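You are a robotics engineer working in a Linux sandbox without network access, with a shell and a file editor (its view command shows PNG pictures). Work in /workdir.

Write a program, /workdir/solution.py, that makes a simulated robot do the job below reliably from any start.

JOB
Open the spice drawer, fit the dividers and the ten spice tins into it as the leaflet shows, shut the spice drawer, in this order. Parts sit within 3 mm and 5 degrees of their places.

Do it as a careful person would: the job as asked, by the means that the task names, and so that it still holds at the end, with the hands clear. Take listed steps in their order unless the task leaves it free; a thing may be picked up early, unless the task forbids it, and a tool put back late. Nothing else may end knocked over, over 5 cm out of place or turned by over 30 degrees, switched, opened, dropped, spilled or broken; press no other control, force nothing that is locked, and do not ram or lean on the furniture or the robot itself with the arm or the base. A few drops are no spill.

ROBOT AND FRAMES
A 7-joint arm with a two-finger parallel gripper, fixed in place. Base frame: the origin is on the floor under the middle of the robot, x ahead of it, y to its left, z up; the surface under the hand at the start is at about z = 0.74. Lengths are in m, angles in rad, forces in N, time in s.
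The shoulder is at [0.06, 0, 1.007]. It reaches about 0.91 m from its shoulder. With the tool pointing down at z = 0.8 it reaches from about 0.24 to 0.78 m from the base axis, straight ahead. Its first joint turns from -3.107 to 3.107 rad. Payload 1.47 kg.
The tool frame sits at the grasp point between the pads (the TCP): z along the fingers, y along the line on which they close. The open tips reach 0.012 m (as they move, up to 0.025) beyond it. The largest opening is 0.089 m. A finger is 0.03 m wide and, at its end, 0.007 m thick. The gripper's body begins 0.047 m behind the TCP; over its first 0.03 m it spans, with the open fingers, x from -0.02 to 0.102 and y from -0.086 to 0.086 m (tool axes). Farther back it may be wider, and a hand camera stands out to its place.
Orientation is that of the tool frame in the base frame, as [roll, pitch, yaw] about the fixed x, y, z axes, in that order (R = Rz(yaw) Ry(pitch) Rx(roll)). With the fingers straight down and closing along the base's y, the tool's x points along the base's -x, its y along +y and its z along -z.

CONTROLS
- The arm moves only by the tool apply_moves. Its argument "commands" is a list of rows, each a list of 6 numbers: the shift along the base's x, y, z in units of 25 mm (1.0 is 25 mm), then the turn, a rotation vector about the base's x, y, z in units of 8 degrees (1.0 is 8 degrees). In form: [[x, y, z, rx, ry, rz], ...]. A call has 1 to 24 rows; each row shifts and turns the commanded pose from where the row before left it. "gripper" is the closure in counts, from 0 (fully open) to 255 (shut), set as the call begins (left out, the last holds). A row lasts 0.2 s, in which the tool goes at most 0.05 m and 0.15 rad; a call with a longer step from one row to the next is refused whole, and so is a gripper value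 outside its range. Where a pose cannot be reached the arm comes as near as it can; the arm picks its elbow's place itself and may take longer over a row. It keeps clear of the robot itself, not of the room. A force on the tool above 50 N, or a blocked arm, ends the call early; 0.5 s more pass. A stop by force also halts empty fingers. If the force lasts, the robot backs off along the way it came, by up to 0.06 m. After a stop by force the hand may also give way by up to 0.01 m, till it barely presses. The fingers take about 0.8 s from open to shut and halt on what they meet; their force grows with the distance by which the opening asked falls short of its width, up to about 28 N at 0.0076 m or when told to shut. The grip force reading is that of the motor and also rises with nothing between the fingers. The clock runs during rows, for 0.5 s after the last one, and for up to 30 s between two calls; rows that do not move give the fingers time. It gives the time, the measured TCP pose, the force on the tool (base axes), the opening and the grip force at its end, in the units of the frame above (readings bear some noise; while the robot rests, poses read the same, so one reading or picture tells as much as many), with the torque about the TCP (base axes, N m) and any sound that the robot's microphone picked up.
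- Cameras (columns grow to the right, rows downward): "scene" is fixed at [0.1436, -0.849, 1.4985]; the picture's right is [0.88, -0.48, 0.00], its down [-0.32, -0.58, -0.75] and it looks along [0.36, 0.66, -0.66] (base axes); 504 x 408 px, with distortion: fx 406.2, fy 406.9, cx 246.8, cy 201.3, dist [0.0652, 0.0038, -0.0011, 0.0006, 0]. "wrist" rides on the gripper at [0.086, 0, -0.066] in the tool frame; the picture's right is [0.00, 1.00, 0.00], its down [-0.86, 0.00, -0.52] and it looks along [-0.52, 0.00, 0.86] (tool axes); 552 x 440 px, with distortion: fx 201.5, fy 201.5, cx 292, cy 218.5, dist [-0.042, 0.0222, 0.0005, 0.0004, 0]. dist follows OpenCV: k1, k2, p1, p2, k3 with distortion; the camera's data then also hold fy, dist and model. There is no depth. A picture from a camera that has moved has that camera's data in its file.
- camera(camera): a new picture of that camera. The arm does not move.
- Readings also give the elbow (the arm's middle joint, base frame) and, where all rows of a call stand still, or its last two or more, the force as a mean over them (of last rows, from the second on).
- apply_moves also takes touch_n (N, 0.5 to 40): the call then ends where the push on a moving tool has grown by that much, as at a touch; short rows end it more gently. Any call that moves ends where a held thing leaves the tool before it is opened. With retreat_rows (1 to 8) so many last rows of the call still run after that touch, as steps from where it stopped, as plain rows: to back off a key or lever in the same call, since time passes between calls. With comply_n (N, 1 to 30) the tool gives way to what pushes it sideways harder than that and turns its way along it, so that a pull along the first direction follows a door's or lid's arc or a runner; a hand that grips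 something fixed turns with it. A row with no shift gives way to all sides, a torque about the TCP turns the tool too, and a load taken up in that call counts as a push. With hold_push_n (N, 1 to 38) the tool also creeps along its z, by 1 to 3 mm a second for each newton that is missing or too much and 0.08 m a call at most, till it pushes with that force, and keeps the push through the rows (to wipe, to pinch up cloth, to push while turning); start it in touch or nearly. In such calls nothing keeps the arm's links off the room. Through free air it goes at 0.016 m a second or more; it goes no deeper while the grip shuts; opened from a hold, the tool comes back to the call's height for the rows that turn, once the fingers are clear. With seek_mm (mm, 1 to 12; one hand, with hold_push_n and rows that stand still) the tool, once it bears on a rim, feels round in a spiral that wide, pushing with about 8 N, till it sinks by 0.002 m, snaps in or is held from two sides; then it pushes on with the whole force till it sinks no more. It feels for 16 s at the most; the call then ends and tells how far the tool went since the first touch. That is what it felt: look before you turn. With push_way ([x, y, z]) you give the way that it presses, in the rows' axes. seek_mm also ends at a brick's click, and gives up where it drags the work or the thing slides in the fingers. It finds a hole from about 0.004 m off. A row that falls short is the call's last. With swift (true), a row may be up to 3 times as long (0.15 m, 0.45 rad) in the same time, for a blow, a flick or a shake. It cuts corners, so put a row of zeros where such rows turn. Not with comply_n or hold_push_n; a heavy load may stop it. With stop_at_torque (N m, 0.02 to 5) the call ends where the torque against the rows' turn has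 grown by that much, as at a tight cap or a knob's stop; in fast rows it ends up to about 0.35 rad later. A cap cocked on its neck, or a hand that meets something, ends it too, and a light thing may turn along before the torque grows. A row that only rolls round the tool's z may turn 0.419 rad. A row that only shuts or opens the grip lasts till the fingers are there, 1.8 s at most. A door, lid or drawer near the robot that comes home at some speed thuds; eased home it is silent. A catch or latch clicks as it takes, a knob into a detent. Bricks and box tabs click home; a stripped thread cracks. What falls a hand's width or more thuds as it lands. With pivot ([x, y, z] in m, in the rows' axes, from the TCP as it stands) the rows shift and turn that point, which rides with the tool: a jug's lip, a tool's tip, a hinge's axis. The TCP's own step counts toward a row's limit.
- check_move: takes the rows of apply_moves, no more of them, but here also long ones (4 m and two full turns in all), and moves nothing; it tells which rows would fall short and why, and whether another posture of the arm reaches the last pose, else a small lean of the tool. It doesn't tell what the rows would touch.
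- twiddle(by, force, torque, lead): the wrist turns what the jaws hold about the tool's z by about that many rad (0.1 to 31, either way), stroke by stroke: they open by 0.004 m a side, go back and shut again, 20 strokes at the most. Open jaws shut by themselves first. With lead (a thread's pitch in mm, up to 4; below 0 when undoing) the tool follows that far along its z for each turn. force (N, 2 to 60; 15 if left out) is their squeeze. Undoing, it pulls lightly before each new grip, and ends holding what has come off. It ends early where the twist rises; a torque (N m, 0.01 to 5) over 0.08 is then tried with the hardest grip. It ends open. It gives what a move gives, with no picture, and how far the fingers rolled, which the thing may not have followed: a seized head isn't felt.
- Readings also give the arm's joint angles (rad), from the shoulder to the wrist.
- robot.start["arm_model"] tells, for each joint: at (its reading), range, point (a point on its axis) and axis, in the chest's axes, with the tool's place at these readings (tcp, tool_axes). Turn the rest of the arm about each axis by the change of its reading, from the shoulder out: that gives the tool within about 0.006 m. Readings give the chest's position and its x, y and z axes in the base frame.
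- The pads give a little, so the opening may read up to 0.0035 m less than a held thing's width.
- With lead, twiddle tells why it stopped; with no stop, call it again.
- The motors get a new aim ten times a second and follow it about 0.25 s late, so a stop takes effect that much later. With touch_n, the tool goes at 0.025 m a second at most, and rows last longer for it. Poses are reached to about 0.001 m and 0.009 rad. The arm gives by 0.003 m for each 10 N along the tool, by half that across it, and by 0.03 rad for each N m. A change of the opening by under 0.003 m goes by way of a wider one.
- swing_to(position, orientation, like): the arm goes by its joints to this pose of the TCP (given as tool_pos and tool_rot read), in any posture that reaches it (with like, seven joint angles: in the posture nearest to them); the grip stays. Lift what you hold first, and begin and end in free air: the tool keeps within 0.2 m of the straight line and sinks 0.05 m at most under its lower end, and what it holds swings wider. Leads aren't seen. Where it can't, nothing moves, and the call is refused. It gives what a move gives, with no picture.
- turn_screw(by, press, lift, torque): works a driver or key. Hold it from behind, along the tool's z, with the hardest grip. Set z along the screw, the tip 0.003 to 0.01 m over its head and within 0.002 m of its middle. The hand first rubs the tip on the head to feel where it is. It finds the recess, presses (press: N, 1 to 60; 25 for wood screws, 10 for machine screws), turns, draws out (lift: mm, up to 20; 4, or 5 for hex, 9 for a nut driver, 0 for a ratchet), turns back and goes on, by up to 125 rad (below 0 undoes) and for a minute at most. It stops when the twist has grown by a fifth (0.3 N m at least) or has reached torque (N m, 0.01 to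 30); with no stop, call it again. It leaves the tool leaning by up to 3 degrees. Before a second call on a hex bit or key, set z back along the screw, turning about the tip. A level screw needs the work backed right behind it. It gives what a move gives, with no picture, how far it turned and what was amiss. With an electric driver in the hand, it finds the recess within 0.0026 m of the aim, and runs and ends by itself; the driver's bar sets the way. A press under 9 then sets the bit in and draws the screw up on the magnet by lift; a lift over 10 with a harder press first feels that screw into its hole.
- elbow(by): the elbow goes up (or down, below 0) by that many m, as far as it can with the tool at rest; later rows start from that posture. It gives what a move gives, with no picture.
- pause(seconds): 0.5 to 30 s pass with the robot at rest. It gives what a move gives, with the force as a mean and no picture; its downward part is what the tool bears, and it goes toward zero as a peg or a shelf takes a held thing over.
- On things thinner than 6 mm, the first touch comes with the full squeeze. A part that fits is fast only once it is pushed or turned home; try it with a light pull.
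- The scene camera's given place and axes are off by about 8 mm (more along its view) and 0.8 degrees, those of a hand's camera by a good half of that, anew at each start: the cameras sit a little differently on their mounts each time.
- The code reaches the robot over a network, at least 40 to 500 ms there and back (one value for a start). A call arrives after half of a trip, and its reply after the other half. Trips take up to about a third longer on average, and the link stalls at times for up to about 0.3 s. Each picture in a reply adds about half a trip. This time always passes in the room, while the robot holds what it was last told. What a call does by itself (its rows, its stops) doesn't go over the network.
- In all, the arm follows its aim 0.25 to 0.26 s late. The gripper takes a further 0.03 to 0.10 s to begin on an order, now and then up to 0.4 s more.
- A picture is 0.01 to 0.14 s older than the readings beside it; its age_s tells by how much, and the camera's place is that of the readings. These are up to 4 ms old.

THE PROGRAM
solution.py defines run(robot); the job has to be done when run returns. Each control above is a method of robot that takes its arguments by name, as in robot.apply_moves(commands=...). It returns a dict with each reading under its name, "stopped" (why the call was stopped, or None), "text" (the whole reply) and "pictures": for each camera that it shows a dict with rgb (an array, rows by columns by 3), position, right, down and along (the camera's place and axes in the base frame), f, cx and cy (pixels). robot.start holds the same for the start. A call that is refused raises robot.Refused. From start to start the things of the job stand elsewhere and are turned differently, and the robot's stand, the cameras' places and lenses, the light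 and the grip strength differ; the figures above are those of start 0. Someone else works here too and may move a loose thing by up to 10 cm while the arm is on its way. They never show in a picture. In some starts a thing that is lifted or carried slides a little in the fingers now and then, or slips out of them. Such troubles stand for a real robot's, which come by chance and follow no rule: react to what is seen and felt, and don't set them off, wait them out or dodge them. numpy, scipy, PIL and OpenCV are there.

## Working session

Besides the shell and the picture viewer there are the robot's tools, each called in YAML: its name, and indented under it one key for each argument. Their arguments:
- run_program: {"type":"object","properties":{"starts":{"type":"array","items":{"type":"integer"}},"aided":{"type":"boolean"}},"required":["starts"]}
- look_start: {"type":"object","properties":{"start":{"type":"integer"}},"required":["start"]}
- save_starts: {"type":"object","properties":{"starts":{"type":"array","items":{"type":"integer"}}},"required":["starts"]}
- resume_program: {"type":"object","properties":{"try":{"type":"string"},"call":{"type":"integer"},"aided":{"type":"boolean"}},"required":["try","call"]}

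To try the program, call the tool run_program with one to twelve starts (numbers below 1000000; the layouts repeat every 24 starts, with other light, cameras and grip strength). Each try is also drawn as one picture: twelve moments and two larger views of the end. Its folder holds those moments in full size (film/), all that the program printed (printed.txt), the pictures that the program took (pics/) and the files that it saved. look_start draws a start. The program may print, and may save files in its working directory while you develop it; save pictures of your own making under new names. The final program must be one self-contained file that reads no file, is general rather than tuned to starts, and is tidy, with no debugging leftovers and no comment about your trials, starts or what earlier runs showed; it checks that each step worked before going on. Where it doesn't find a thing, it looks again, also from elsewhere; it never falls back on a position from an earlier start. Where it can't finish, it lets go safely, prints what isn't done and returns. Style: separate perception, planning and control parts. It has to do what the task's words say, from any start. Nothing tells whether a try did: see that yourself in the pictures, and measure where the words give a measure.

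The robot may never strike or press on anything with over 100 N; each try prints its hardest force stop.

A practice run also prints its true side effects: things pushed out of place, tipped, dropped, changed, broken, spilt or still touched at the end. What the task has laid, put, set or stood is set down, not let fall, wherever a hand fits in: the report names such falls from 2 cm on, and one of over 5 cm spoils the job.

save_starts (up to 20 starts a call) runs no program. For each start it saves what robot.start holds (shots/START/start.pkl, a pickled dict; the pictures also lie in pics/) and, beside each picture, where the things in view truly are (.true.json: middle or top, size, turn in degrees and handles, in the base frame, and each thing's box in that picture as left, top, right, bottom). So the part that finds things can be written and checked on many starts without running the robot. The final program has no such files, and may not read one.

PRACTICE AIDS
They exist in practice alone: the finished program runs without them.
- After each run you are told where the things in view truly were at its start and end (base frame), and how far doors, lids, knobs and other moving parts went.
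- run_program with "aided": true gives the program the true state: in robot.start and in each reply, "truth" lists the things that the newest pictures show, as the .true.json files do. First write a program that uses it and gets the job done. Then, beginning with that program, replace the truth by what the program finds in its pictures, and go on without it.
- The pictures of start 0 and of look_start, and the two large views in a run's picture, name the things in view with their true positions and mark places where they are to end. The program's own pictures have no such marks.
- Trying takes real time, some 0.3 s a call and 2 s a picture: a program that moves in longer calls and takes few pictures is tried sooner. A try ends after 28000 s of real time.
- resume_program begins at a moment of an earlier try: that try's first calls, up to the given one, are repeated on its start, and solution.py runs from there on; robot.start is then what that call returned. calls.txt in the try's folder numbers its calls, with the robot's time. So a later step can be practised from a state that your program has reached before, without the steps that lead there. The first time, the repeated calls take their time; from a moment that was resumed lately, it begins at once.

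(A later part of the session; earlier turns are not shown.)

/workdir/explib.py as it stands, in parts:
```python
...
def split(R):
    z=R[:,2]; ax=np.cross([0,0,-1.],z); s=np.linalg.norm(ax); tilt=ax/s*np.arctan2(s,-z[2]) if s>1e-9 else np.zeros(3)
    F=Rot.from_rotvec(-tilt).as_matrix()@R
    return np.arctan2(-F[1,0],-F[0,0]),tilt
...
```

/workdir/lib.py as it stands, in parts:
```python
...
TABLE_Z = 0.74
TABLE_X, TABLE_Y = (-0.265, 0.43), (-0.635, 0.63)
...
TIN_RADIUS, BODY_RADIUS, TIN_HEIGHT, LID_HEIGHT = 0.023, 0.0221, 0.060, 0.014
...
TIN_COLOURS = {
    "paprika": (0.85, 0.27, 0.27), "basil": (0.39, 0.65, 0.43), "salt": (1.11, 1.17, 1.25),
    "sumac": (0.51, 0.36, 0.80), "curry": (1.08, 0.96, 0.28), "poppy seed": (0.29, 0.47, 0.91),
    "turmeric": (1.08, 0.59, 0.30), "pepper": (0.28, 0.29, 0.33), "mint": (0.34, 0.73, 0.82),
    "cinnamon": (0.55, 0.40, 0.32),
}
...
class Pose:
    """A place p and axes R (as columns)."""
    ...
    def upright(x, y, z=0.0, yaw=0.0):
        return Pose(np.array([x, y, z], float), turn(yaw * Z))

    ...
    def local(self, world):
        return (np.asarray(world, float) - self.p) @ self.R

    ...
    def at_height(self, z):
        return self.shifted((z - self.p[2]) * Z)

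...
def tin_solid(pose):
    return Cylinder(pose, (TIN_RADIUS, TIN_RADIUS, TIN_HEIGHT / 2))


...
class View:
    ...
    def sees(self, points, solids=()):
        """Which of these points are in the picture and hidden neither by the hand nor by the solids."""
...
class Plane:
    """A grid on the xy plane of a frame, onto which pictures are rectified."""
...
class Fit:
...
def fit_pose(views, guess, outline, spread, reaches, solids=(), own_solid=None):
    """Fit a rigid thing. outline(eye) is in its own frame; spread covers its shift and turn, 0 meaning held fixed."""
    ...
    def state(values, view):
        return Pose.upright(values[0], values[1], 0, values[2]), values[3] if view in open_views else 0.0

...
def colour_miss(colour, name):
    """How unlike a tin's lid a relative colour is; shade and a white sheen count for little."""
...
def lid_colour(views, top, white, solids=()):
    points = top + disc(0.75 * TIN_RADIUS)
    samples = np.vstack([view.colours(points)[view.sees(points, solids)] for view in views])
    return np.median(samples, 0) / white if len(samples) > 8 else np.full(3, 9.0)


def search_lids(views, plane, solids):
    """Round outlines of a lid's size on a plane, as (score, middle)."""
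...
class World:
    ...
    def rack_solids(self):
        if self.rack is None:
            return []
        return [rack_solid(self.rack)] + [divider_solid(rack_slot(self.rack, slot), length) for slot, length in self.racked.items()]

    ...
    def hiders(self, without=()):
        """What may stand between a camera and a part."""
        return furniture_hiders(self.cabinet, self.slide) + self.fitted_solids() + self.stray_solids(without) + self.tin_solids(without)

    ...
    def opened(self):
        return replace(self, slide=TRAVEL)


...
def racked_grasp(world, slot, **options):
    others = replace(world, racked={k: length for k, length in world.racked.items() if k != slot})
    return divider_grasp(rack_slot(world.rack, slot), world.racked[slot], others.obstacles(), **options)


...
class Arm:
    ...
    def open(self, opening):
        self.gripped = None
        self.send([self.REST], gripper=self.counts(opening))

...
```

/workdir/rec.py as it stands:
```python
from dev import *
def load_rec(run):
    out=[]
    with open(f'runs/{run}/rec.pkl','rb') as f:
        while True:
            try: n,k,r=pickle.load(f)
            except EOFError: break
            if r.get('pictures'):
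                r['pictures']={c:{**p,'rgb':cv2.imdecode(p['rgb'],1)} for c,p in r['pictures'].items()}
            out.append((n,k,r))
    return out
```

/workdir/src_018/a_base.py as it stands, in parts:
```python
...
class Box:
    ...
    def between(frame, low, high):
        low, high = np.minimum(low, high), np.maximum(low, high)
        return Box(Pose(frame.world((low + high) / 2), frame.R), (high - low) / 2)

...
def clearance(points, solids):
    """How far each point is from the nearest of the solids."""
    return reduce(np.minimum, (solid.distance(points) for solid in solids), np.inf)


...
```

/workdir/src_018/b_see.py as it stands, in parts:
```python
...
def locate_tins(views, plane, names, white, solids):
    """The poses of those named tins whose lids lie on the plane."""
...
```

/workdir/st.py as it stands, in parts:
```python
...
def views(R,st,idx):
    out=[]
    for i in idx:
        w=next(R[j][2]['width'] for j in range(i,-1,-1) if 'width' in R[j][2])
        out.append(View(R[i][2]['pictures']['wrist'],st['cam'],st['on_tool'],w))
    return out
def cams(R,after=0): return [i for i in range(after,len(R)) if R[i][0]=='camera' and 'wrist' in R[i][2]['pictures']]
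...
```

```bash
cd /workdir; sed -n 120,365p src/c_plan.py
```

```text
def wrist_joints(tool):
    """Where the arm's last axis begins, and the joint before it when that is nearest to the shoulder."""
    axis = tool.R[:, 2]
    root = tool.p - WRIST_TO_TCP * axis
    inward = SHOULDER - root
    return root, root + WRIST_OFFSET * unit(inward - axis * (inward @ axis))


def within_reach(tool):
    return np.linalg.norm(wrist_joints(tool)[1] - SHOULDER) < UPPER_ARM + FOREARM - 0.011


def wrist_is_free(tool):
    """Whether, with the elbow up, the hand stands well out of line with the forearm, on the side that the wrist bends to."""
    line = wrist_joints(tool)[1] - SHOULDER
    span, aside = np.linalg.norm(line), unit(np.cross(Z, line))
    dip = np.arccos(np.clip((FOREARM ** 2 + span ** 2 - UPPER_ARM ** 2) / (2 * FOREARM * span), -1, 1))
    beneath = turn((dip + np.pi / 2) * aside) @ unit(line)
    return tool.R[:, 2] @ beneath + 0.6 * abs(tool.R[:, 2] @ aside) > 0.38


def drawn_in(tool):
    """The pose, moved towards the robot as far as its reach demands."""
    while not within_reach(tool) and np.linalg.norm((tool.p - SHOULDER)[:2]) > 0.3:
        tool = tool.shifted(-0.003 * heading(bearing(tool.p)))
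    return tool


@lru_cache(maxsize=None)
def hand_points(opening):
    """Points on the hand in the tool's frame, closer together on the fingers."""
    return np.vstack([solid.surface(0.004 if k < 4 else 0.007) for k, solid in enumerate(hand_solids(Pose.upright(0, 0), opening))])


@lru_cache(maxsize=None)
def pad_points(opening):
    return np.vstack([solid.surface(0.004) for solid in finger_solids(Pose.upright(0, 0), opening)[:2]])


def arm_points(tool, opening):
    """Points on the hand, and on the underside of the wrist and the forearm."""
    root, joint = wrist_joints(tool)
    spine = lines([(tool.world((0, 0, -0.17)), root), (root, joint), (joint, (joint + SHOULDER) / 2)], 0.025)[0]
    under = np.vstack([circle(0.055 * np.cos(a), 12)[0] - 0.055 * np.sin(a) * Z for a in (0, 0.7, 1.3)])
    return np.vstack([tool.world(hand_points(round(opening, 3))), (spine[:, None] + under).reshape(-1, 3)])


def hand_angles(tool):
    """The yaw along which the hand's camera faces, and the hand's lean as a rotation vector."""
    lean = turn_onto(-Z, tool.R[:, 2])
    facing = -(turn(-lean) @ tool.R)[:, 0]
    return np.arctan2(facing[1], facing[0]), lean


def twist(tool):
    """About what the arm's last joint reads; it is 0 where the camera faces the shoulder."""
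    return wrap(bearing(tool.p) - hand_angles(tool)[0] - np.pi)


def suits_arm(tool, most_twist=1.9):
    """Whether the arm can take up this pose, and lift a part from it."""
    return abs(twist(tool)) < most_twist and within_reach(tool) and within_reach(tool.shifted(0.03 * Z)) and wrist_is_free(tool)


def way_between(start, goal, stride):
    """Poses from start to goal, turning the way that keeps the last joint within its range."""
    (yaw, lean), (_, last_lean) = hand_angles(start), hand_angles(goal)
    swing = wrap(bearing(goal.p) - bearing(start.p)) - (twist(goal) - twist(start))
    count = max(1, np.linalg.norm(goal.p - start.p) / stride, (abs(swing) + np.linalg.norm(last_lean - lean)) / 0.14)
    shares = np.linspace(0, 1, int(np.ceil(count)) + 1)[1:]
    return [Pose(start.p + s * (goal.p - start.p), turn(lean + s * (last_lean - lean)) @ hand_pose(start.p, yaw + s * swing).R)
            for s in shares]


def sagging(held):
    """Points on a held solid in the tool's frame, both where it was gripped and where it may have slid to."""
    return np.vstack([held.surface(), held.surface() + 0.012 * Z])


def plan_route(start, goal, opening, obstacles, load=np.zeros((0, 3))):
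    """Up, across and down, no higher than the hand and its load (points in the tool's frame) need."""
    level = max(start.p[2], goal.p[2])
    if np.linalg.norm((goal.p - start.p)[:2]) > 0.012 or np.linalg.norm(turn_vector(goal.R @ start.R.T)) > 0.1:
        heights = HeightMap(obstacles, 0.018)
        across = [start.at_height(level), *way_between(start.at_height(level), goal.at_height(level), 0.015)]
        room = min(heights.headroom(np.vstack([arm_points(tool, opening), tool.world(load)])) for tool in across)
        level += max(0.0, 0.012 - room)
    return [drawn_in(tool) for tool in (start.at_height(level), goal.at_height(level), goal)]


def viewpoints_round(point, obstacles, spin=0.0):
    """The hand's poses for seeing a point from its left, from beyond it and from its right, high enough to miss what may have fallen there."""
    heights, yaws = HeightMap(obstacles, 0.02), bearing(point) + np.pi + spin + np.radians([-85, 0, 85])
    tools = [viewpoint(point - 0.05 * heading(yaw) + 0.17 * Z, yaw) for yaw in yaws]
    return [drawn_in(tool.shifted(max(0.075 - heights.headroom(arm_points(tool, FULL_OPENING)), 0) * Z)) for tool in tools]


def search_points(world, near):
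    """Where to look for a lost part: first near a point, then at the rack and the drawer, then all over the table."""
    likely = [world.rack.at_height(RACK_TOP).p, *world.drawer.world([(0.06, y, TRAY_FLOOR) for y in (0.1, -0.1)])]
    spread = [world.cabinet.world((x, y, TRAY_FLOOR)) for x, y in product((-0.17, 0.06), np.linspace(-0.5, 0.5, 5))]
    return [near] + [point for points in (likely, spread) for point in sorted(points, key=lambda point: np.linalg.norm(point - near))]


def viewpoint(point, yaw):
    """The hand at a point, leant outward and drawn in if it is out of reach."""
    tools = [hand_pose(point, yaw, lean) for lean in (0, 0.15, 0.3)]
    return next(filter(within_reach, tools), drawn_in(tools[-1]))


# ======================================================================================
# Planning: grasps and places
# ======================================================================================

TIN_OPENING, TIN_RELEASE, HANDLE_OPENING = 0.064, 0.0505, 0.036
DIVIDER_OPENING, DIVIDER_RELEASE, FLAT_OPENING, LEDGE_OPENING = 0.028, 0.018, 0.052, 0.032
CELL_GRIP, TABLE_GRIP, DIVIDER_GRIP, SHALLOW_GRIP = 0.0125, 0.024, 0.021, 0.015   # how far the fingertips reach below a part's top
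HOVER = 0.06
LEAN_RANGE = (-0.45, 1.02)      # of the hand over a surface, from camera lowest to camera uppermost
MOST_TILT = 0.38                # from which a tin that is let go safely comes to stand


def first_clear(candidates, opening, obstacles):
    """The first of these tool poses that can be reached from above, with ample room beside and beneath it if possible."""
    candidates = list(filter(suits_arm, candidates))
    for margin in (0.012, 0.006, 0.003) if candidates else ():
        heights = HeightMap(obstacles, margin)
        for tool in candidates:
            if heights.headroom(arm_points(tool, opening)) > min(margin, 0.008):
                return tool
    return None


def has_way(tool, opening, solids, room=0.001):
    """Whether the hand can come to a pose along its own axis, however closely it passes the solids."""
    return suits_arm(tool, 2.5) and within_reach(backed_off(tool, HOVER)) and all(
        keeps_off(arm_points(backed_off(tool, by), opening), solids, least) for by, least in ((0, room), (HOVER, 0.005), (0.012, room), (0.03, room)))


def pinch(top, yaw, lean, depth, width, roll=0.0):
    """The tool whose pads close on a part to a depth below a point on its top, leant about the closing axis."""
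    tool = hand_pose(top, yaw, lean, yaw + np.pi).nudged((0, 0, 0, roll, 0, 0))
    return tool.shifted(-depth / 2 * Z - (tip_reach(width) - depth / 2) * tool.R[:, 2])


def yaws_about(point):
    """Yaws for the hand, those that twist the wrist least first."""
    return [bearing(point) + np.pi + angle for angle in sorted(np.radians(np.arange(-105, 106, 7.5)), key=abs)]


def is_upright(pose):
    return pose.R[2, 2] > 0.999


def upright_tin_grasp(world, name):
    """A grasp with which a tin can be set into a cell, or taken from one."""
    top = world.tins[name].p + TIN_HEIGHT / 2 * Z
    if not is_upright(world.tins[name]):
        return None
    if world.in_tray(world.tins[name]):
        return pinch(top, world.cabinet.yaw + np.pi, 0, CELL_GRIP, 2 * TIN_RADIUS)
    return first_clear([pinch(top, yaw, 0, CELL_GRIP, 2 * TIN_RADIUS) for yaw in yaws_about(top)], TIN_OPENING, world.obstacles([name]))


def any_tin_grasp(world, name):
    """A grasp for moving an upright tin about the table, leant no more than it takes to reach it."""
    if not is_upright(world.tins[name]):
        return None
    top, obstacles = world.tins[name].p + TIN_HEIGHT / 2 * Z, world.obstacles([name])
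    postures = product(np.radians([0, 10, -10, 20, -20, 30, -30, 37, 44, 51, 58]), np.radians([0, 7, -7, 13, -13]))
    for lean, roll in sorted(postures, key=lambda pair: abs(pair[0]) + 3.5 * abs(pair[1])):
        grasp = first_clear([pinch(top, yaw, lean, depth, 2 * TIN_RADIUS, roll) for depth in (TABLE_GRIP, CELL_GRIP)
                             for yaw in yaws_about(top)], TIN_OPENING, obstacles)
        if grasp is not None:
            return grasp
    return None


def handle_grasp(cabinet, slide):
    """Leant forward to clear the cabinet's top; off to one side and leant sideways, so that the wrist stays bent."""
    across = cabinet.local(SHOULDER)[1]
    side = 1 if across < 0 else -1
    point = drawer_frame(cabinet, slide).world((0, side * np.clip(0.11 - abs(across), 0, 0.08), HANDLE_Z))
    tool = hand_pose(point, cabinet.yaw - side * np.pi / 2, 0.45, cabinet.yaw)
    return tool.nudged((0, 0, 0, 0, -0.35, 0)).nudged((0, 0, -0.012, 0, 0, 0))


def drawer_sweep(cabinet):
    """The room that the drawer, and the fingers on its handle, pass through."""
    fingers = cabinet.local(handle_grasp(cabinet, 0).p)[1]
    spans = [((PANEL_X[0] - TRAVEL, -PANEL_HALF, TABLE_Z), (PANEL_X[1], PANEL_HALF, PANEL_Z[1])),
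             ((-TRAVEL - HANDLE_RADIUS, -HANDLE_HALF - HANDLE_RADIUS, TABLE_Z), (0, HANDLE_HALF + HANDLE_RADIUS, PANEL_Z[1])),
             ((-TRAVEL - 0.075, fingers - 0.025, TABLE_Z), (0, fingers + 0.025, PANEL_Z[1]))]
    return [Box.between(cabinet, np.array(low), np.array(high)) for low, high in spans]


def blocks_drawer(cabinet, points, margin=0.007):
    return not keeps_off(points, drawer_sweep(cabinet), margin)


def tins_to_move(world):
    """The tins that block the drawer or that an upright hand cannot take beside the open drawer, nearest first."""
    names = [name for name, pose in world.tins.items()
             if blocks_drawer(world.cabinet, tin_solid(pose).surface()) or upright_tin_grasp(world.opened(), name) is None]
    return sorted(names, key=lambda name: np.linalg.norm(world.tins[name].p - SHOULDER))


def parking_places(world, name):
    """Free places for a tin within easy reach: roomy ones first, and among them the near ones."""
    spots = Plane(world.cabinet.at_height(TABLE_Z + TIN_HEIGHT / 2), (TABLE_X[0] + 0.045, 0.2),
                  (TABLE_Y[0] + 0.055, TABLE_Y[1] - 0.055), 0.01).points.reshape(-1, 3)
    fixed = np.min([solid.distance(spots) for solid in drawer_sweep(world.cabinet) + world.opened().obstacles(world.tins)], 0)
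    loose = np.min([np.ones(len(spots))] + [solid.distance(spots) for solid in world.tin_solids([name])], 0)
    room = np.minimum(fixed, loose)
    reach = np.linalg.norm((spots - SHOULDER)[:, :2], axis=1)
    cost = np.linalg.norm(spots - world.tins[name].p, axis=1) + 40 * np.maximum(0.05 - room, 0)
    usable = np.flatnonzero((room > 0.036) & (reach < 0.675) & (reach > 0.33))
    return [Pose.upright(*spots[k]) for k in usable[np.argsort(cost[usable])]]


def righting_lean(axis):
    """How far the hand has to lean, its camera uppermost, till a held tin with this axis in the tool's frame is upright."""
    return wrap(np.arctan2(axis[0], -axis[2]) - 0.35) + 0.35


def resting_tilts(held):
    """Tilts at which a held tin may be let go: one from which it comes to stand, if the hand leans far enough, and one to lie."""
    lean = righting_lean(held.R[:, 2])
    standing, lying = (lean - np.clip(lean - rest, *LEAN_RANGE) for rest in (0, np.copysign(np.pi / 2, lean)))
    return [standing, lying] if abs(standing) < MOST_TILT else [lying]


def can_be_righted(pose, obstacles):
    """Whether the hand can take a tin that lies here from the side of its lid."""
    return has_way(pinch(pose.p + 0.012 * Z, np.arctan2(-pose.R[1, 2], -pose.R[0, 2]), -0.45, 0.024, 2 * TIN_RADIUS), TIN_OPENING, obstacles)


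def plan_parking(world, name, held, taken):
    """The tool pose at which to set a held tin down on the table, away from places found taken; held is the tin in the tool's frame."""
    obstacles = world.obstacles([name]) + taken
    places = [place for place in parking_places(world, name) if clearance(place.p, taken) > 0.05]
    for tilt, place in product(resting_tilts(held), places[:40] + places[40::12][:60]):
        height = TABLE_Z + abs(np.cos(tilt)) * TIN_HEIGHT / 2 + abs(np.sin(tilt)) * TIN_RADIUS
        poses = [Pose.upright(*place.p[:2], height, yaw).nudged((0, 0, 0, 0, -tilt, 0)) for yaw in yaws_about(place.p)]
        tool = first_clear([pose @ held.inverse() for pose in poses if abs(tilt) < MOST_TILT or can_be_righted(pose, obstacles)],
                           TIN_RELEASE, obstacles)
```

```bash
cd /workdir; cat > /tmp/t148.py <<'EOF'
import sys; sys.path.insert(0,'/workdir')
from st import *
import lib
from lib import *
for n in (23,39,107,126,144):
    s=state('018_start148', n); w=s['w']
    print(n, w.racked, np.round(w.cabinet.local(w.rack.p),4), np.degrees(w.rack.yaw-w.cabinet.yaw), w.slide, w.cabinet.p, np.degrees(w.cabinet.yaw))
    print({k:np.round(w.cabinet.local(v.p)[:2],2).tolist() for k,v in w.tins.items()})
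    for slot in w.racked: print('  slot',slot, racked_grasp(w.opened(),slot) is not None)
EOF
python /tmp/t148.py; grep -n "drag_rack\|make_way\|plan_rack" runs/018_start148/dev.txt | head
```

```text
23 {0: 0.121, 1: 0.121, 2: 0.121, 3: 0.121, 4: 0.313} [-0.07  0.28  0.  ] -13.384876495159912 0.0 [0.56 0.08 0.  ] 0.05220206583265906
{}
  slot 0 False
  slot 1 False
  slot 2 True
  slot 3 True
  slot 4 True
39 {0: 0.121, 1: 0.121, 2: 0.121, 3: 0.121, 4: 0.313} [-0.09  0.32  0.  ] -13.393573363834385 0.0 [0.56 0.08 0.  ] 0.05220206583265906
{'mint': [0.1, -0.38], 'poppy seed': [0.02, -0.43], 'curry': [-0.06, -0.45], 'salt': [-0.12, 0.08], 'paprika': [-0.05, -0.02], 'sumac': [-0.15, -0.35], 'basil': [0.03, -0.51], 'pepper': [0.02, -0.22], 'cinnamon': [-0.11, -0.26], 'turmeric': [-0.21, -0.04]}
  slot 0 True
  slot 1 True
  slot 2 True
  slot 3 True
  slot 4 True
107 {0: 0.121, 1: 0.121, 2: 0.121, 3: 0.121} [-0.09  0.32  0.  ] -13.332775449613509 0.1757133326170348 [0.56 0.08 0.  ] 0.08207668026160425
{'mint': [0.1, -0.38], 'poppy seed': [0.02, -0.43], 'curry': [-0.06, -0.45], 'salt': [-0.21, 0.18], 'paprika': [-0.04, -0.27], 'sumac': [-0.15, -0.35], 'basil': [0.02, -0.51], 'pepper': [0.02, -0.22], 'cinnamon': [-0.11, 0.35], 'turmeric': [-0.19, -0.21]}
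  slot 0 True
  slot 1 True
  slot 2 False
  slot 3 False
126 {0: 0.121, 2: 0.121, 3: 0.121} [-0.09  0.32  0.  ] -13.274771639375253 0.17327722384652922 [0.56 0.08 0.  ] 0.08207668026160425
{'mint': [0.1, -0.38], 'poppy seed': [0.02, -0.43], 'curry': [-0.06, -0.45], 'salt': [-0.21, 0.18], 'paprika': [-0.04, -0.27], 'sumac': [-0.15, -0.35], 'basil': [0.02, -0.51], 'pepper': [0.02, -0.22], 'cinnamon': [-0.11, 0.35], 'turmeric': [-0.19, -0.21]}
  slot 0 True
  slot 2 False
  slot 3 False
144 {2: 0.121} [-0.09  0.32  0.  ] -13.272628691283721 0.1721147647835262 [0.56 0.08 0.  ] 0.08207668026160425
{'mint': [0.1, -0.38], 'poppy seed': [0.02, -0.43], 'curry': [-0.06, -0.45], 'salt': [-0.21, 0.18], 'paprika': [-0.04, -0.27], 'sumac': [-0.15, -0.35], 'basil': [0.02, -0.51], 'pepper': [0.02, -0.22], 'cinnamon': [-0.11, 0.35], 'turmeric': [-0.19, -0.21]}
  slot 2 False
40:> make_way  #23
41:  = plan_rack_place P[470.9 396.4   0. ]y-13.3 (0.3s)
43:  > drag_rack P[470.9 396.4   0. ]y-13.3 #23
128:  = plan_rack_place P[470.6 395.    0. ]y-13.3 (0.2s)
```

```bash
cd /workdir; sed -n 40,135p runs/018_start148/dev.txt | grep -v "^ *#" | cut -c1-420; sed -n 395,465p src/b_see.py
```

```text
> make_way  #23
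  = plan_rack_place P[470.9 396.4   0. ]y-13.3 (0.3s)
  = tins_to_move ['turmeric', 'salt', 'paprika'] (0.5s)
  > drag_rack P[470.9 396.4   0. ]y-13.3 #23
    > look_at_rack  #23
      > spot_rack . P[483.5 362.6   0. ]y-13.3 #25
        = locate_rack P[483.8 362.6   0. ]y-13.7 0.59 (1.1s)
      < spot_rack True
    < look_at_rack True
    > take P[483.8 362.6 777. ]y-13.7 0.0180 0.0290 #25
    < take True
    > look_at_rack  #31
      > spot_rack . P[470.3 394.1   0. ]y-13.3 #33
        = locate_rack P[470.6 395.    0. ]y-13.3 0.56 (1.0s)
      < spot_rack True
    < look_at_rack True
  > park_tin turmeric #33
    > take_tin turmeric . #33
      > spot_tin turmeric 0.1500 #34
        = locate_tins turmeric err[-0.1 -0.6  0. ] (0.4s)
      < spot_tin True
      > take P[350.9  39.4 799.2]y7.8 0.0460 0.0640 #35
      < take True
    < take_tin P[-0.3 -0.1 29. ]y180.0
    > lay_tin_aside turmeric P[-0.3 -0.1 29. ]y180.0 #39
      = plan_parking P[ 366.8 -130.8  799. ]y-23.1 lean [ 0.1  0.1 -0. ] axis [  0.  -0. 100.] (0.1s)
      > set_tin_down turmeric P[ 366.8 -130.8  799. ]y-23.1 P[-0.3 -0.1 29. ]y180.0 0.7400 #40
      < set_tin_down True
  > park_tin salt #45
    > take_tin salt . #45
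      > spot_tin salt 0.1500 #46
        = locate_tins salt err[-0.3 -1.5  0. ] (0.3s)
      < spot_tin True
      > take P[437.7 160.5 799.2]y23.1 0.0460 0.0640 #47
      < take True
    < take_tin P[-1.4 -0.2 29.1]y-180.0
    > lay_tin_aside salt P[-1.4 -0.2 29.1]y-180.0 #50
      = plan_parking P[347.2 260.3 799.1]y42.2 lean [-0.2 -0.1  0. ] axis [  0.  -0. 100.] (0.1s)
      > set_tin_down salt P[347.2 260.3 799.1]y42.2 P[-1.4 -0.2 29.1]y-180.0 0.7400 #51
      < set_tin_down True
  > park_tin paprika #56
    > take_tin paprika . #56
      > spot_tin paprika 0.1500 #57
        = locate_tins paprika err[-1.  -0.7  0. ] (0.3s)
      < spot_tin True
      > take P[506.   54.3 810.7]y7.0 0.0460 0.0640 #58
      < take True
    < take_tin P[-1.   0.1 41. ]y-180.0
    > lay_tin_aside paprika P[-1.   0.1 41. ]y-180.0 #61
      = plan_parking P[ 517.4 -190.4  811. ]y-7.6 lean [ 0.  -0.1  0. ] axis [  0.  -0. 100.] (0.1s)
      > set_tin_down paprika P[ 517.4 -190.4  811. ]y-7.6 P[-1.   0.1 41. ]y-180.0 0.7400 #62
      < set_tin_down True
  > find_tins [paprika,basil,salt,sumac] #67
    = locate_tins mint err[ 0.5 -0.4  0. ] poppy seed err[ 0.1 -0.3  0. ] curry err[-0.2 -0.2  0. ] salt err[-0.9  0.4  0. ] sumac err[ 0.4 -0.6  0. ] paprika err[ 0.3 -0.8  0. ] basil err[-0.1 -0.6  0. ] turmeric err[-0.2 -0.4  0. ] pepper err[ 1.  -0.7  0. ] cinnamon err[ -0.  604.5   0. ] (2.2s)
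  = plan_rack_place P[470.6 395.    0. ]y-13.3 (0.2s)
  = tins_to_move [] (0.7s)
> open_drawer  #73
  > slide_drawer 0.1750 #73
    > take P[551.4 114.6 808.2]y81.0 0.0140 0.0360 0.0020 #75

def colour_miss(colour, name):
    """How unlike a tin's lid a relative colour is; shade and a white sheen count for little."""
    colour, lid = np.asarray(colour, float), np.array(TIN_COLOURS[name])
    basis = np.column_stack([0.16 * lid, 0.07 * np.array(TIN_COLOURS["salt"])])
    covariance = basis @ basis.T + 0.03 ** 2 * np.eye(3)
    miss = colour - lid
    return np.sqrt(np.einsum("...i,ij,...j", miss, np.linalg.inv(covariance), miss))


def lid_colour(views, top, white, solids=()):
    points = top + disc(0.75 * TIN_RADIUS)
    samples = np.vstack([view.colours(points)[view.sees(points, solids)] for view in views])
    return np.median(samples, 0) / white if len(samples) > 8 else np.full(3, 9.0)


def search_lids(views, plane, solids):
    """Round outlines of a lid's size on a plane, as (score, middle)."""
    rim, angles = circle(TIN_RADIUS - 0.0005, 72)
    total, weight = 0.0, 0.0
    for view in views:
        directions, seen = plane.edge_field(view, solids, 0.012)
        sight = view.eye - plane.points
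        sharpness = np.abs(sight[..., 2]) / (sight ** 2).sum(-1) ** 1.5
        sharpness *= plane.mean_over(seen, rim) > 0.6
        total += sharpness * plane.agreement(directions, rim, angles)
        weight += sharpness * plane.mean_over(seen, rim)
    return plane.peaks(total / (weight + 0.2), 0.02, 0.45)[:30]


def tin_outline(eye):
    """What the eye sees of a tin's two rims and of its sides, in the tin's frame."""
    rim, angles = circle(TIN_RADIUS - 0.0005)
    tangents = np.column_stack([-np.sin(angles), np.cos(angles), 0 * angles])
    facing = rim @ eye > 1.5 * TIN_RADIUS ** 2
    parts = []
    for end in (TIN_HEIGHT / 2 - 0.0004, 0.0004 - TIN_HEIGHT / 2):
        shown = facing | (eye[2] / end > 1)
        parts.append((rim[shown] + end * Z, tangents[shown]))
    if facing.any():
        seam = TIN_HEIGHT / 2 - LID_HEIGHT
        parts.append(lines(rod_outline((0, 0, 0.004 - TIN_HEIGHT / 2), (0, 0, seam - 0.003), BODY_RADIUS, eye)
                           + rod_outline((0, 0, seam + 0.001), (0, 0, TIN_HEIGHT / 2 - 0.002), TIN_RADIUS - 0.0002, eye), 0.003))
    return tuple(np.vstack(part) for part in zip(*parts))


def locate_tins(views, plane, names, white, solids):
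    """The poses of those named tins whose lids lie on the plane."""
    tins, costs = [], []
    for score, top in search_lids(views, plane, solids):
        near = sorted((view for view in views if view.sees(top[None], solids)[0]), key=lambda view: np.linalg.norm(view.eye - top))[:2]
        if near:
            others = [tin_solid(other) for other in tins if np.linalg.norm(other.p - top) < 0.15]
            pose, fit = fit_pose(near, Pose.upright(*(top - TIN_HEIGHT / 2 * Z)), tin_outline, (0.004, 0.004, 0, 0, 0, 0),
                                 (4, 3, 2), solids + others)
            if fit.support > 0.5 and score + fit.support > 1.25 and all(np.linalg.norm(pose.p - other.p) > 0.042 for other in tins):
                colour = lid_colour(near, pose.p + TIN_HEIGHT / 2 * Z, white, solids)
                tins.append(pose)
                costs.append([colour_miss(colour, name) + 4 * max(1.6 - score - fit.support, 0) for name in TIN_COLOURS])
    if not tins:
        return {}
    costs, all_names = np.array(costs), list(TIN_COLOURS)
    return {all_names[j]: tins[i] for i, j in zip(*linear_sum_assignment(np.minimum(costs, 8)))
            if costs[i, j] < 6.5 and all_names[j] in names}


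# ======================================================================================
# Perception: dividers and their rack
# ======================================================================================

def woodiness(colours, white):
```

```bash
cd /workdir; cat > /tmp/t148b.py <<'EOF'
import sys; sys.path.insert(0,'/workdir')
from st import *
import lib
from lib import *
R=load_rec('runs/018_start148') if False else None
import inspect, rec
print(inspect.getsource(rec.load_rec))
EOF
python /tmp/t148b.py; grep -n "find_tins" -A12 runs/018_start148/dev.txt | sed -n 1,60p | cut -c1-200
```

```text
def load_rec(run):
    out=[]
    with open(f'runs/{run}/rec.pkl','rb') as f:
        while True:
            try: n,k,r=pickle.load(f)
            except EOFError: break
            if r.get('pictures'):
                r['pictures']={c:{**p,'rgb':cv2.imdecode(p['rgb'],1)} for c,p in r['pictures'].items()}
            out.append((n,k,r))
    return out

38:  > find_tins [paprika,basil,salt,sumac] [.,.,.] #23
39-    = locate_tins mint err[ 0.3 -0.5  0. ] poppy seed err[ 0.1 -0.2  0. ] curry err[-0.  -0.3  0. ] salt err[ 0.2 -0.7  0. ] paprika err[ 0.1 -0.1  0. ] sumac err[ 0.4 -0.7  0. ] basil err[-0.1 -0.
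40-> make_way  #23
41-  = plan_rack_place P[470.9 396.4   0. ]y-13.3 (0.3s)
42-  = tins_to_move ['turmeric', 'salt', 'paprika'] (0.5s)
43-  > drag_rack P[470.9 396.4   0. ]y-13.3 #23
44-    > look_at_rack  #23
45-      #24 t88 to [483.5 362.6 877. ] err [-0.7  1.2  0.5] [-0.2 -0.1 -0.1] F[0.5, -0.4, -0.2] T[0.04, 0.01, 0.01] w28.7 q3 0.14 q7 0.99 
46-      > spot_rack . P[483.5 362.6   0. ]y-13.3 #25
47-        = locate_rack P[483.8 362.6   0. ]y-13.7 0.59 (1.1s)
48-      < spot_rack True
49-    < look_at_rack True
50-    > take P[483.8 362.6 777. ]y-13.7 0.0180 0.0290 #25
--
123:  > find_tins [paprika,basil,salt,sumac] #67
124-    #68 t166 to [ 466.4   19.6 1000. ] err [-1.5  1.6 -0.2] [ 0.  -0.3  0.1] F[-0.32, 0.17, -0.15] T[0.02, -0.05, 0.0] w88.5 q3 -0.06 q7 0.07 
125-    #70 t169 to [ 496.7 -300.4 1000. ] err [ 0.6  1.1 -1.2] [0.1 0.2 0.1] F[-0.07, -0.61, 0.32] T[0.01, 0.03, -0.02] w88.5 q3 -0.41 q7 -0.02 
126-    #72 t172 to [ 616.6 -280.3 1000. ] err [ 0.3 -2.4  0.4] [-0.2  0.1  0.2] F[0.32, 0.2, 0.04] T[0.0, 0.0, -0.01] w88.5 q3 -0.46 q7 0.97 
127-    = locate_tins mint err[ 0.5 -0.4  0. ] poppy seed err[ 0.1 -0.3  0. ] curry err[-0.2 -0.2  0. ] salt err[-0.9  0.4  0. ] sumac err[ 0.4 -0.6  0. ] paprika err[ 0.3 -0.8  0. ] basil err[-0.1 -0
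128-  = plan_rack_place P[470.6 395.    0. ]y-13.3 (0.2s)
129-  = tins_to_move [] (0.7s)
130-> open_drawer  #73
131-  > slide_drawer 0.1750 #73
132-    #75 t183 to [551.4 114.6 898.2] err [1.1 0.1 2.2] [-0.1  0.  -0.2] F[0.3, -0.2, 0.2] T[0.0, 0.02, -0.01] w36.0 q3 0.03 q7 -0.49 
133-    > take P[551.4 114.6 808.2]y81.0 0.0140 0.0360 0.0020 #75
134-      #76 t186 to [551.4 114.6 838.2] err [ 1.  -0.3  0.6] [-0.1  0.1 -0.2] F[0.2, -0.2, 0.7] T[-0.02, 0.0, 0.0] w36.0 q3 0.01 q7 -0.32 
135-      #77 t188 to [551.4 114.6 808.2] err [-0.5 -1.7  0.1] [-0.1  0.1 -0.2] F[-0.6, 0.4, 1.0] T[0.01, 0.01, -0.01] w36.0 q3 -0.07 q7 -0.23 
```

```bash
cd /workdir; cat > /tmp/t148b.py <<'EOF'
import sys; sys.path.insert(0,'/workdir')
from st import *
import lib
from lib import *
R=load_rec('018_start148'); s=state('018_start148',39); w=s['w']; s2=state('018_start148',107)
idx=[i for i in cams(R,66) if i<73]; print(idx)
vs=views(R,s,idx)
plane = Plane(w.cabinet.at_height(TABLE_Z + TIN_HEIGHT), (TABLE_X[0] - 0.02, 0.38), (TABLE_Y[0] - 0.02, TABLE_Y[1]), 0.002)
solids=w.hiders(list(TIN_COLOURS))+w.rack_solids()
tins=[]
for score, top in search_lids(vs, plane, solids):
    near = sorted((view for view in vs if view.sees(top[None], solids)[0]), key=lambda view: np.linalg.norm(view.eye - top))[:2]
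    if near:
        others = [tin_solid(other) for other in tins if np.linalg.norm(other.p - top) < 0.15]
        pose, fit = fit_pose(near, Pose.upright(*(top - TIN_HEIGHT / 2 * Z)), tin_outline, (0.004, 0.004, 0, 0, 0, 0),(4, 3, 2), solids + others)
        ok=fit.support > 0.5 and score + fit.support > 1.25 and all(np.linalg.norm(pose.p - other.p) > 0.042 for other in tins)
        if ok: tins.append(pose)
        colour = lid_colour(near, pose.p + TIN_HEIGHT / 2 * Z, w.white, solids)
        c={n:round(float(colour_miss(colour,n)),1) for n in TIN_COLOURS}
        print(np.round(w.cabinet.local(pose.p)[:2],3), round(score,2), round(fit.support,2), ok, sorted(c.items(),key=lambda t:t[1])[:2], np.round(colour,2), round(np.linalg.norm(near[0].eye-top),2))
cv2.imwrite('/tmp/v.png', np.hstack([bgr(v) for v in vs]))
print(TIN_COLOURS)
EOF
python /tmp/t148b.py
```

```text
[69, 71]
[ 0.02 -0.43] 0.96 1.0 True [('poppy seed', 0.9), ('mint', 8.2)] [0.36 0.55 0.98] 0.26
[ 0.1  -0.38] 0.96 0.69 True [('mint', 1.6), ('poppy seed', 7.7)] [0.21 0.64 0.71] 0.28
[-0.06 -0.45] 0.92 0.75 True [('curry', 3.0), ('turmeric', 10.0)] [1.26 1.14 0.54] 0.27
[-0.21  0.18] 0.91 0.83 True [('salt', 0.4), ('pepper', 9.8)] [1.18 1.24 1.33] 0.41
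[-0.15 -0.35] 0.86 0.74 True [('sumac', 1.9), ('poppy seed', 7.4)] [0.64 0.52 0.95] 0.31
[-0.04 -0.27] 0.85 0.7 True [('paprika', 4.0), ('cinnamon', 5.8)] [0.96 0.54 0.56] 0.31
[-0.19 -0.21] 0.82 0.8 True [('turmeric', 2.4), ('paprika', 6.7)] [1.16 0.71 0.49] 0.35
[ 0.03 -0.51] 0.82 0.74 True [('basil', 1.8), ('salt', 7.4)] [0.53 0.83 0.63] 0.27
[ 0.02 -0.22] 0.7 0.66 True [('pepper', 0.4), ('salt', 4.2)] [0.3  0.32 0.34] 0.31
[-0.11 -0.26] 0.67 0.75 True [('cinnamon', 3.3), ('salt', 5.4)] [0.72 0.62 0.6 ] 0.33
[ 0.07 -0.45] 0.61 0.32 False [('salt', 2.8), ('pepper', 8.2)] [1.02 1.03 1.03] 0.27
[-0.18  0.14] 0.49 0.29 False [('salt', 2.3), ('pepper', 5.3)] [0.77 0.78 0.8 ] 0.36
{'paprika': (0.85, 0.27, 0.27), 'basil': (0.39, 0.65, 0.43), 'salt': (1.11, 1.17, 1.25), 'sumac': (0.51, 0.36, 0.8), 'curry': (1.08, 0.96, 0.28), 'poppy seed': (0.29, 0.47, 0.91), 'turmeric': (1.08, 0.59, 0.3), 'pepper': (0.28, 0.29, 0.33), 'mint': (0.34, 0.73, 0.82), 'cinnamon': (0.55, 0.4, 0.32)}
```

View /tmp/v.png

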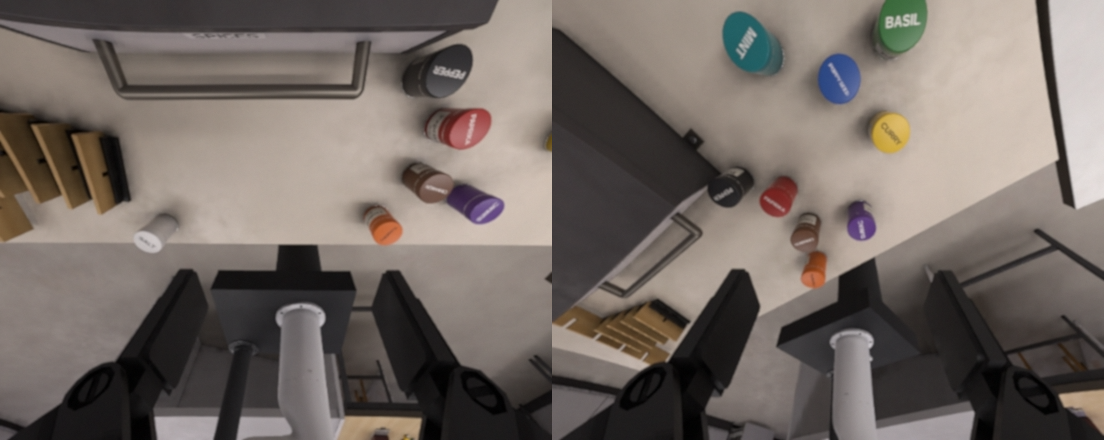

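```bash
cd /workdir; sed -i 's/if i<73/if i<74/; s/^R=load_rec/R=load_rec/' /tmp/t148b.py; sed -i 's/cams(R,66)/cams(R,66)/' /tmp/t148b.py; python /tmp/t148b.py
```

```text
[69, 71, 73]
[ 0.1  -0.38] 0.96 0.72 True [('mint', 1.5), ('poppy seed', 7.7)] [0.22 0.64 0.72] 0.27
[ 0.02 -0.43] 0.96 1.0 True [('poppy seed', 1.4), ('mint', 8.2)] [0.4  0.57 1.01] 0.26
[-0.06 -0.45] 0.93 0.78 True [('curry', 2.5), ('turmeric', 9.9)] [1.22 1.1  0.5 ] 0.27
[-0.21  0.18] 0.91 0.83 True [('salt', 0.4), ('pepper', 9.8)] [1.18 1.24 1.33] 0.41
[-0.15 -0.35] 0.86 0.74 True [('sumac', 1.1), ('poppy seed', 7.2)] [0.58 0.45 0.89] 0.31
[-0.04 -0.27] 0.83 0.67 True [('paprika', 2.0), ('turmeric', 5.5)] [0.85 0.38 0.39] 0.31
[ 0.03 -0.51] 0.82 0.66 True [('basil', 2.4), ('salt', 6.5)] [0.58 0.84 0.67] 0.27
[-0.19 -0.21] 0.82 0.8 True [('turmeric', 2.4), ('paprika', 6.7)] [1.16 0.71 0.49] 0.35
[ 0.02 -0.22] 0.71 0.66 True [('pepper', 0.4), ('salt', 4.2)] [0.3  0.32 0.34] 0.31
[-0.11 -0.26] 0.62 0.75 True [('cinnamon', 3.3), ('salt', 5.4)] [0.72 0.62 0.6 ] 0.33
[-0.06  0.34] 0.51 0.68 False [('cinnamon', 1.4), ('turmeric', 4.6)] [0.5  0.4  0.27] 0.81
[-0.18  0.14] 0.49 0.31 False [('salt', 2.4), ('pepper', 5.9)] [0.82 0.83 0.84] 0.36
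[-0.11  0.35] 0.47 0.79 True [('cinnamon', 1.9), ('turmeric', 5.0)] [0.62 0.52 0.37] 0.85
[-0.12 -0.36] 0.47 0.26 False [('sumac', 3.6), ('pepper', 3.6)] [0.44 0.37 0.55] 0.29
[-0.08 -0.29] 0.46 0.32 False [('pepper', 3.7), ('cinnamon', 3.9)] [0.55 0.52 0.51] 0.31
{'paprika': (0.85, 0.27, 0.27), 'basil': (0.39, 0.65, 0.43), 'salt': (1.11, 1.17, 1.25), 'sumac': (0.51, 0.36, 0.8), 'curry': (1.08, 0.96, 0.28), 'poppy seed': (0.29, 0.47, 0.91), 'turmeric': (1.08, 0.59, 0.3), 'pepper': (0.28, 0.29, 0.33), 'mint': (0.34, 0.73, 0.82), 'cinnamon': (0.55, 0.4, 0.32)}
```

```bash
cd /workdir; grep -n "def clearance" -A8 src/a_base.py; cat > /tmp/e1.py <<'EOF'
from ed import *
between(B, 'def locate_tins(views, plane, names, white, solids):', '    if not tins:', '''def locate_tins(views, plane, names, white, solids):
    """The poses of those named tins whose lids lie on the plane, near enough to an eye to be made out."""
    tins, costs = [], []
    for score, top in search_lids(views, plane, solids):
        by_distance = sorted(views, key=lambda view: np.linalg.norm(view.eye - top))
        near = [view for view in by_distance if np.linalg.norm(view.eye - top) < 0.55 and view.sees(top[None], solids)[0]][:2]
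        if near:
            others = [tin_solid(other) for other in tins if np.linalg.norm(other.p - top) < 0.15]
            pose, fit = fit_pose(near, Pose.upright(*(top - TIN_HEIGHT / 2 * Z)), tin_outline, (0.004, 0.004, 0, 0, 0, 0),
                                 (4, 3, 2), solids + others)
            has_room = clearance(pose.p, solids) > 0.012 and all(np.linalg.norm(pose.p - other.p) > 0.042 for other in tins)
            if has_room and fit.support > 0.5 and score + fit.support > 1.25:
                colour = lid_colour(near, pose.p + TIN_HEIGHT / 2 * Z, white, solids)
                tins.append(pose)
                costs.append([colour_miss(colour, name) + 4 * max(1.6 - score - fit.support, 0) for name in TIN_COLOURS])
''')
EOF
python /tmp/e1.py; ./build.sh; grep -n "def furniture_hiders" -A5 src/b_see.py; grep -n "def furniture_solids" -A22 src/a_base.py
```

```text
208:def clearance(points, solids):
209-    """How far each point is from the nearest of the solids."""
210-    return reduce(np.minimum, (solid.distance(points) for solid in solids), np.inf)
211-
212-
213-def keeps_off(points, solids, room):
214-    """Whether all points are at least this far from all solids."""
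215-    return all(np.all(solid.distance(points[points[:, 2] <= solid.top + room]) > room) for solid in solids)
216-
335:def furniture_hiders(cabinet, slide):
336-    case, _, *drawer = furniture_solids(cabinet, slide)
337-    return [case, *drawer[:5], drawer[6]]
338-
339-
340-def calibrate(shut_views, open_views, cabinet, slide, reaches, solids=()):
254:def furniture_solids(cabinet, slide):
255-    """The cabinet, and the drawer's handle, front panel, floor and walls."""
256-    drawer, outer = drawer_frame(cabinet, slide), TRAY_HALF + SIDE_WALL
257-    back, r = TRAY_X[1] + BACK_WALL, HANDLE_RADIUS
258-    spans = [((-r, -HANDLE_HALF - r, HANDLE_Z - r), (r, HANDLE_HALF + r, HANDLE_Z + r)),
259-             ((PANEL_X[0], -PANEL_HALF, PANEL_Z[0]), (PANEL_X[1], PANEL_HALF, PANEL_Z[1])),
260-             ((PANEL_X[1], -outer, PANEL_Z[0]), (back, outer, TRAY_FLOOR)),
261-             ((PANEL_X[1], -outer, TRAY_FLOOR), (TRAY_X[0], outer, TRAY_TOP)),
262-             ((TRAY_X[1], -outer, TRAY_FLOOR), (back, outer, TRAY_TOP))]
263-    for s in (-1, 1):
264-        spans += [((PANEL_X[1], s * TRAY_HALF, TRAY_FLOOR), (back, s * outer, TRAY_TOP)),
265-                  ((0, s * HANDLE_HALF - r, HANDLE_Z - r), (PANEL_X[0], s * HANDLE_HALF + r, HANDLE_Z + r))]
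266-    case = Box.between(cabinet, np.array([CABINET_X[0], -CABINET_HALF, TABLE_Z]),
267-                       np.array([CABINET_X[1], CABINET_HALF, CABINET_TOP]))
268-    return [case] + [Box.between(drawer, np.array(low), np.array(high)) for low, high in spans]
269-
270-
271-def table_solid(cabinet):
272-    return Box.between(cabinet, np.array([TABLE_X[0], TABLE_Y[0], TABLE_Z - 0.03]), np.array([TABLE_X[1], TABLE_Y[1], TABLE_Z]))
273-
274-
275-def leaflet_frame(cabinet):
276-    """x runs to the reader's right and y down the sheet, from the middle of its foot."""
```

```bash
cd /workdir; ls runs | sed 's/_.*//' | uniq -c | tr '\n' ' '; cat > /tmp/errs.py <<'EOF'
import re,sys,glob
for f in sorted(glob.glob('runs/01[2-9]*/dev.txt')):
    for n,l in enumerate(open(f)):
        if '= locate_tins' in l:
            for name,e in re.findall(r'([a-z ]+?) err\[([^\]]*)\]', l.split('locate_tins')[1]):
                v=[float(x) for x in e.split()]
                if max(map(abs,v))>4: print(f,n+1,name,v)
EOF
python /tmp/errs.py
```

```text
      1 003       1 004       1 005       1 006       1 007       1 008       1 009       2 010       4 011      12 012      12 013      12 014      12 015      12 016      12 017      12 018 runs/013_start1/dev.txt 532  salt [48.7, -536.3, 0.0]
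runs/014_start22/dev.txt 34  curry [-0.4, -9.1, 0.0]
runs/017_start141/dev.txt 25  mint [0.9, 9.5, 0.0]
runs/017_start141/dev.txt 25  paprika [-9.0, -0.2, 0.0]
runs/017_start141/dev.txt 25  pepper [-5.8, 5.8, 0.0]
runs/017_start141/dev.txt 25  basil [-9.3, 0.7, 0.0]
runs/017_start141/dev.txt 25  curry [-6.0, 5.1, 0.0]
runs/017_start141/dev.txt 27  mint [0.9, 9.5, 0.0]
runs/017_start141/dev.txt 27  paprika [-9.0, -0.2, 0.0]
runs/017_start141/dev.txt 27  pepper [-5.8, 5.8, 0.0]
runs/017_start141/dev.txt 27  basil [-8.8, 0.3, 0.0]
runs/017_start141/dev.txt 27  curry [-6.0, 5.1, 0.0]
runs/017_start141/dev.txt 30  pepper [-5.1, 5.9, 0.0]
runs/017_start141/dev.txt 30  mint [0.9, 9.5, 0.0]
runs/017_start141/dev.txt 30  sumac [-6.4, 6.0, 0.0]
runs/017_start141/dev.txt 30  turmeric [-6.1, 6.5, 0.0]
runs/017_start141/dev.txt 32  pepper [-5.1, 5.9, 0.0]
runs/017_start141/dev.txt 32  turmeric [-6.1, 6.5, 0.0]
runs/017_start141/dev.txt 32  sumac [0.6, 9.0, 0.0]
runs/017_start141/dev.txt 35  pepper [-5.1, 5.9, 0.0]
runs/017_start141/dev.txt 35  turmeric [-6.1, 6.5, 0.0]
runs/017_start141/dev.txt 35  sumac [0.6, 9.0, 0.0]
runs/017_start141/dev.txt 55  cinnamon [0.5, 9.5, 0.0]
runs/018_start148/dev.txt 127  cinnamon [-0.0, 604.5, 0.0]
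runs/018_start150/dev.txt 47  sumac [-26.8, -11.3, 0.0]
```

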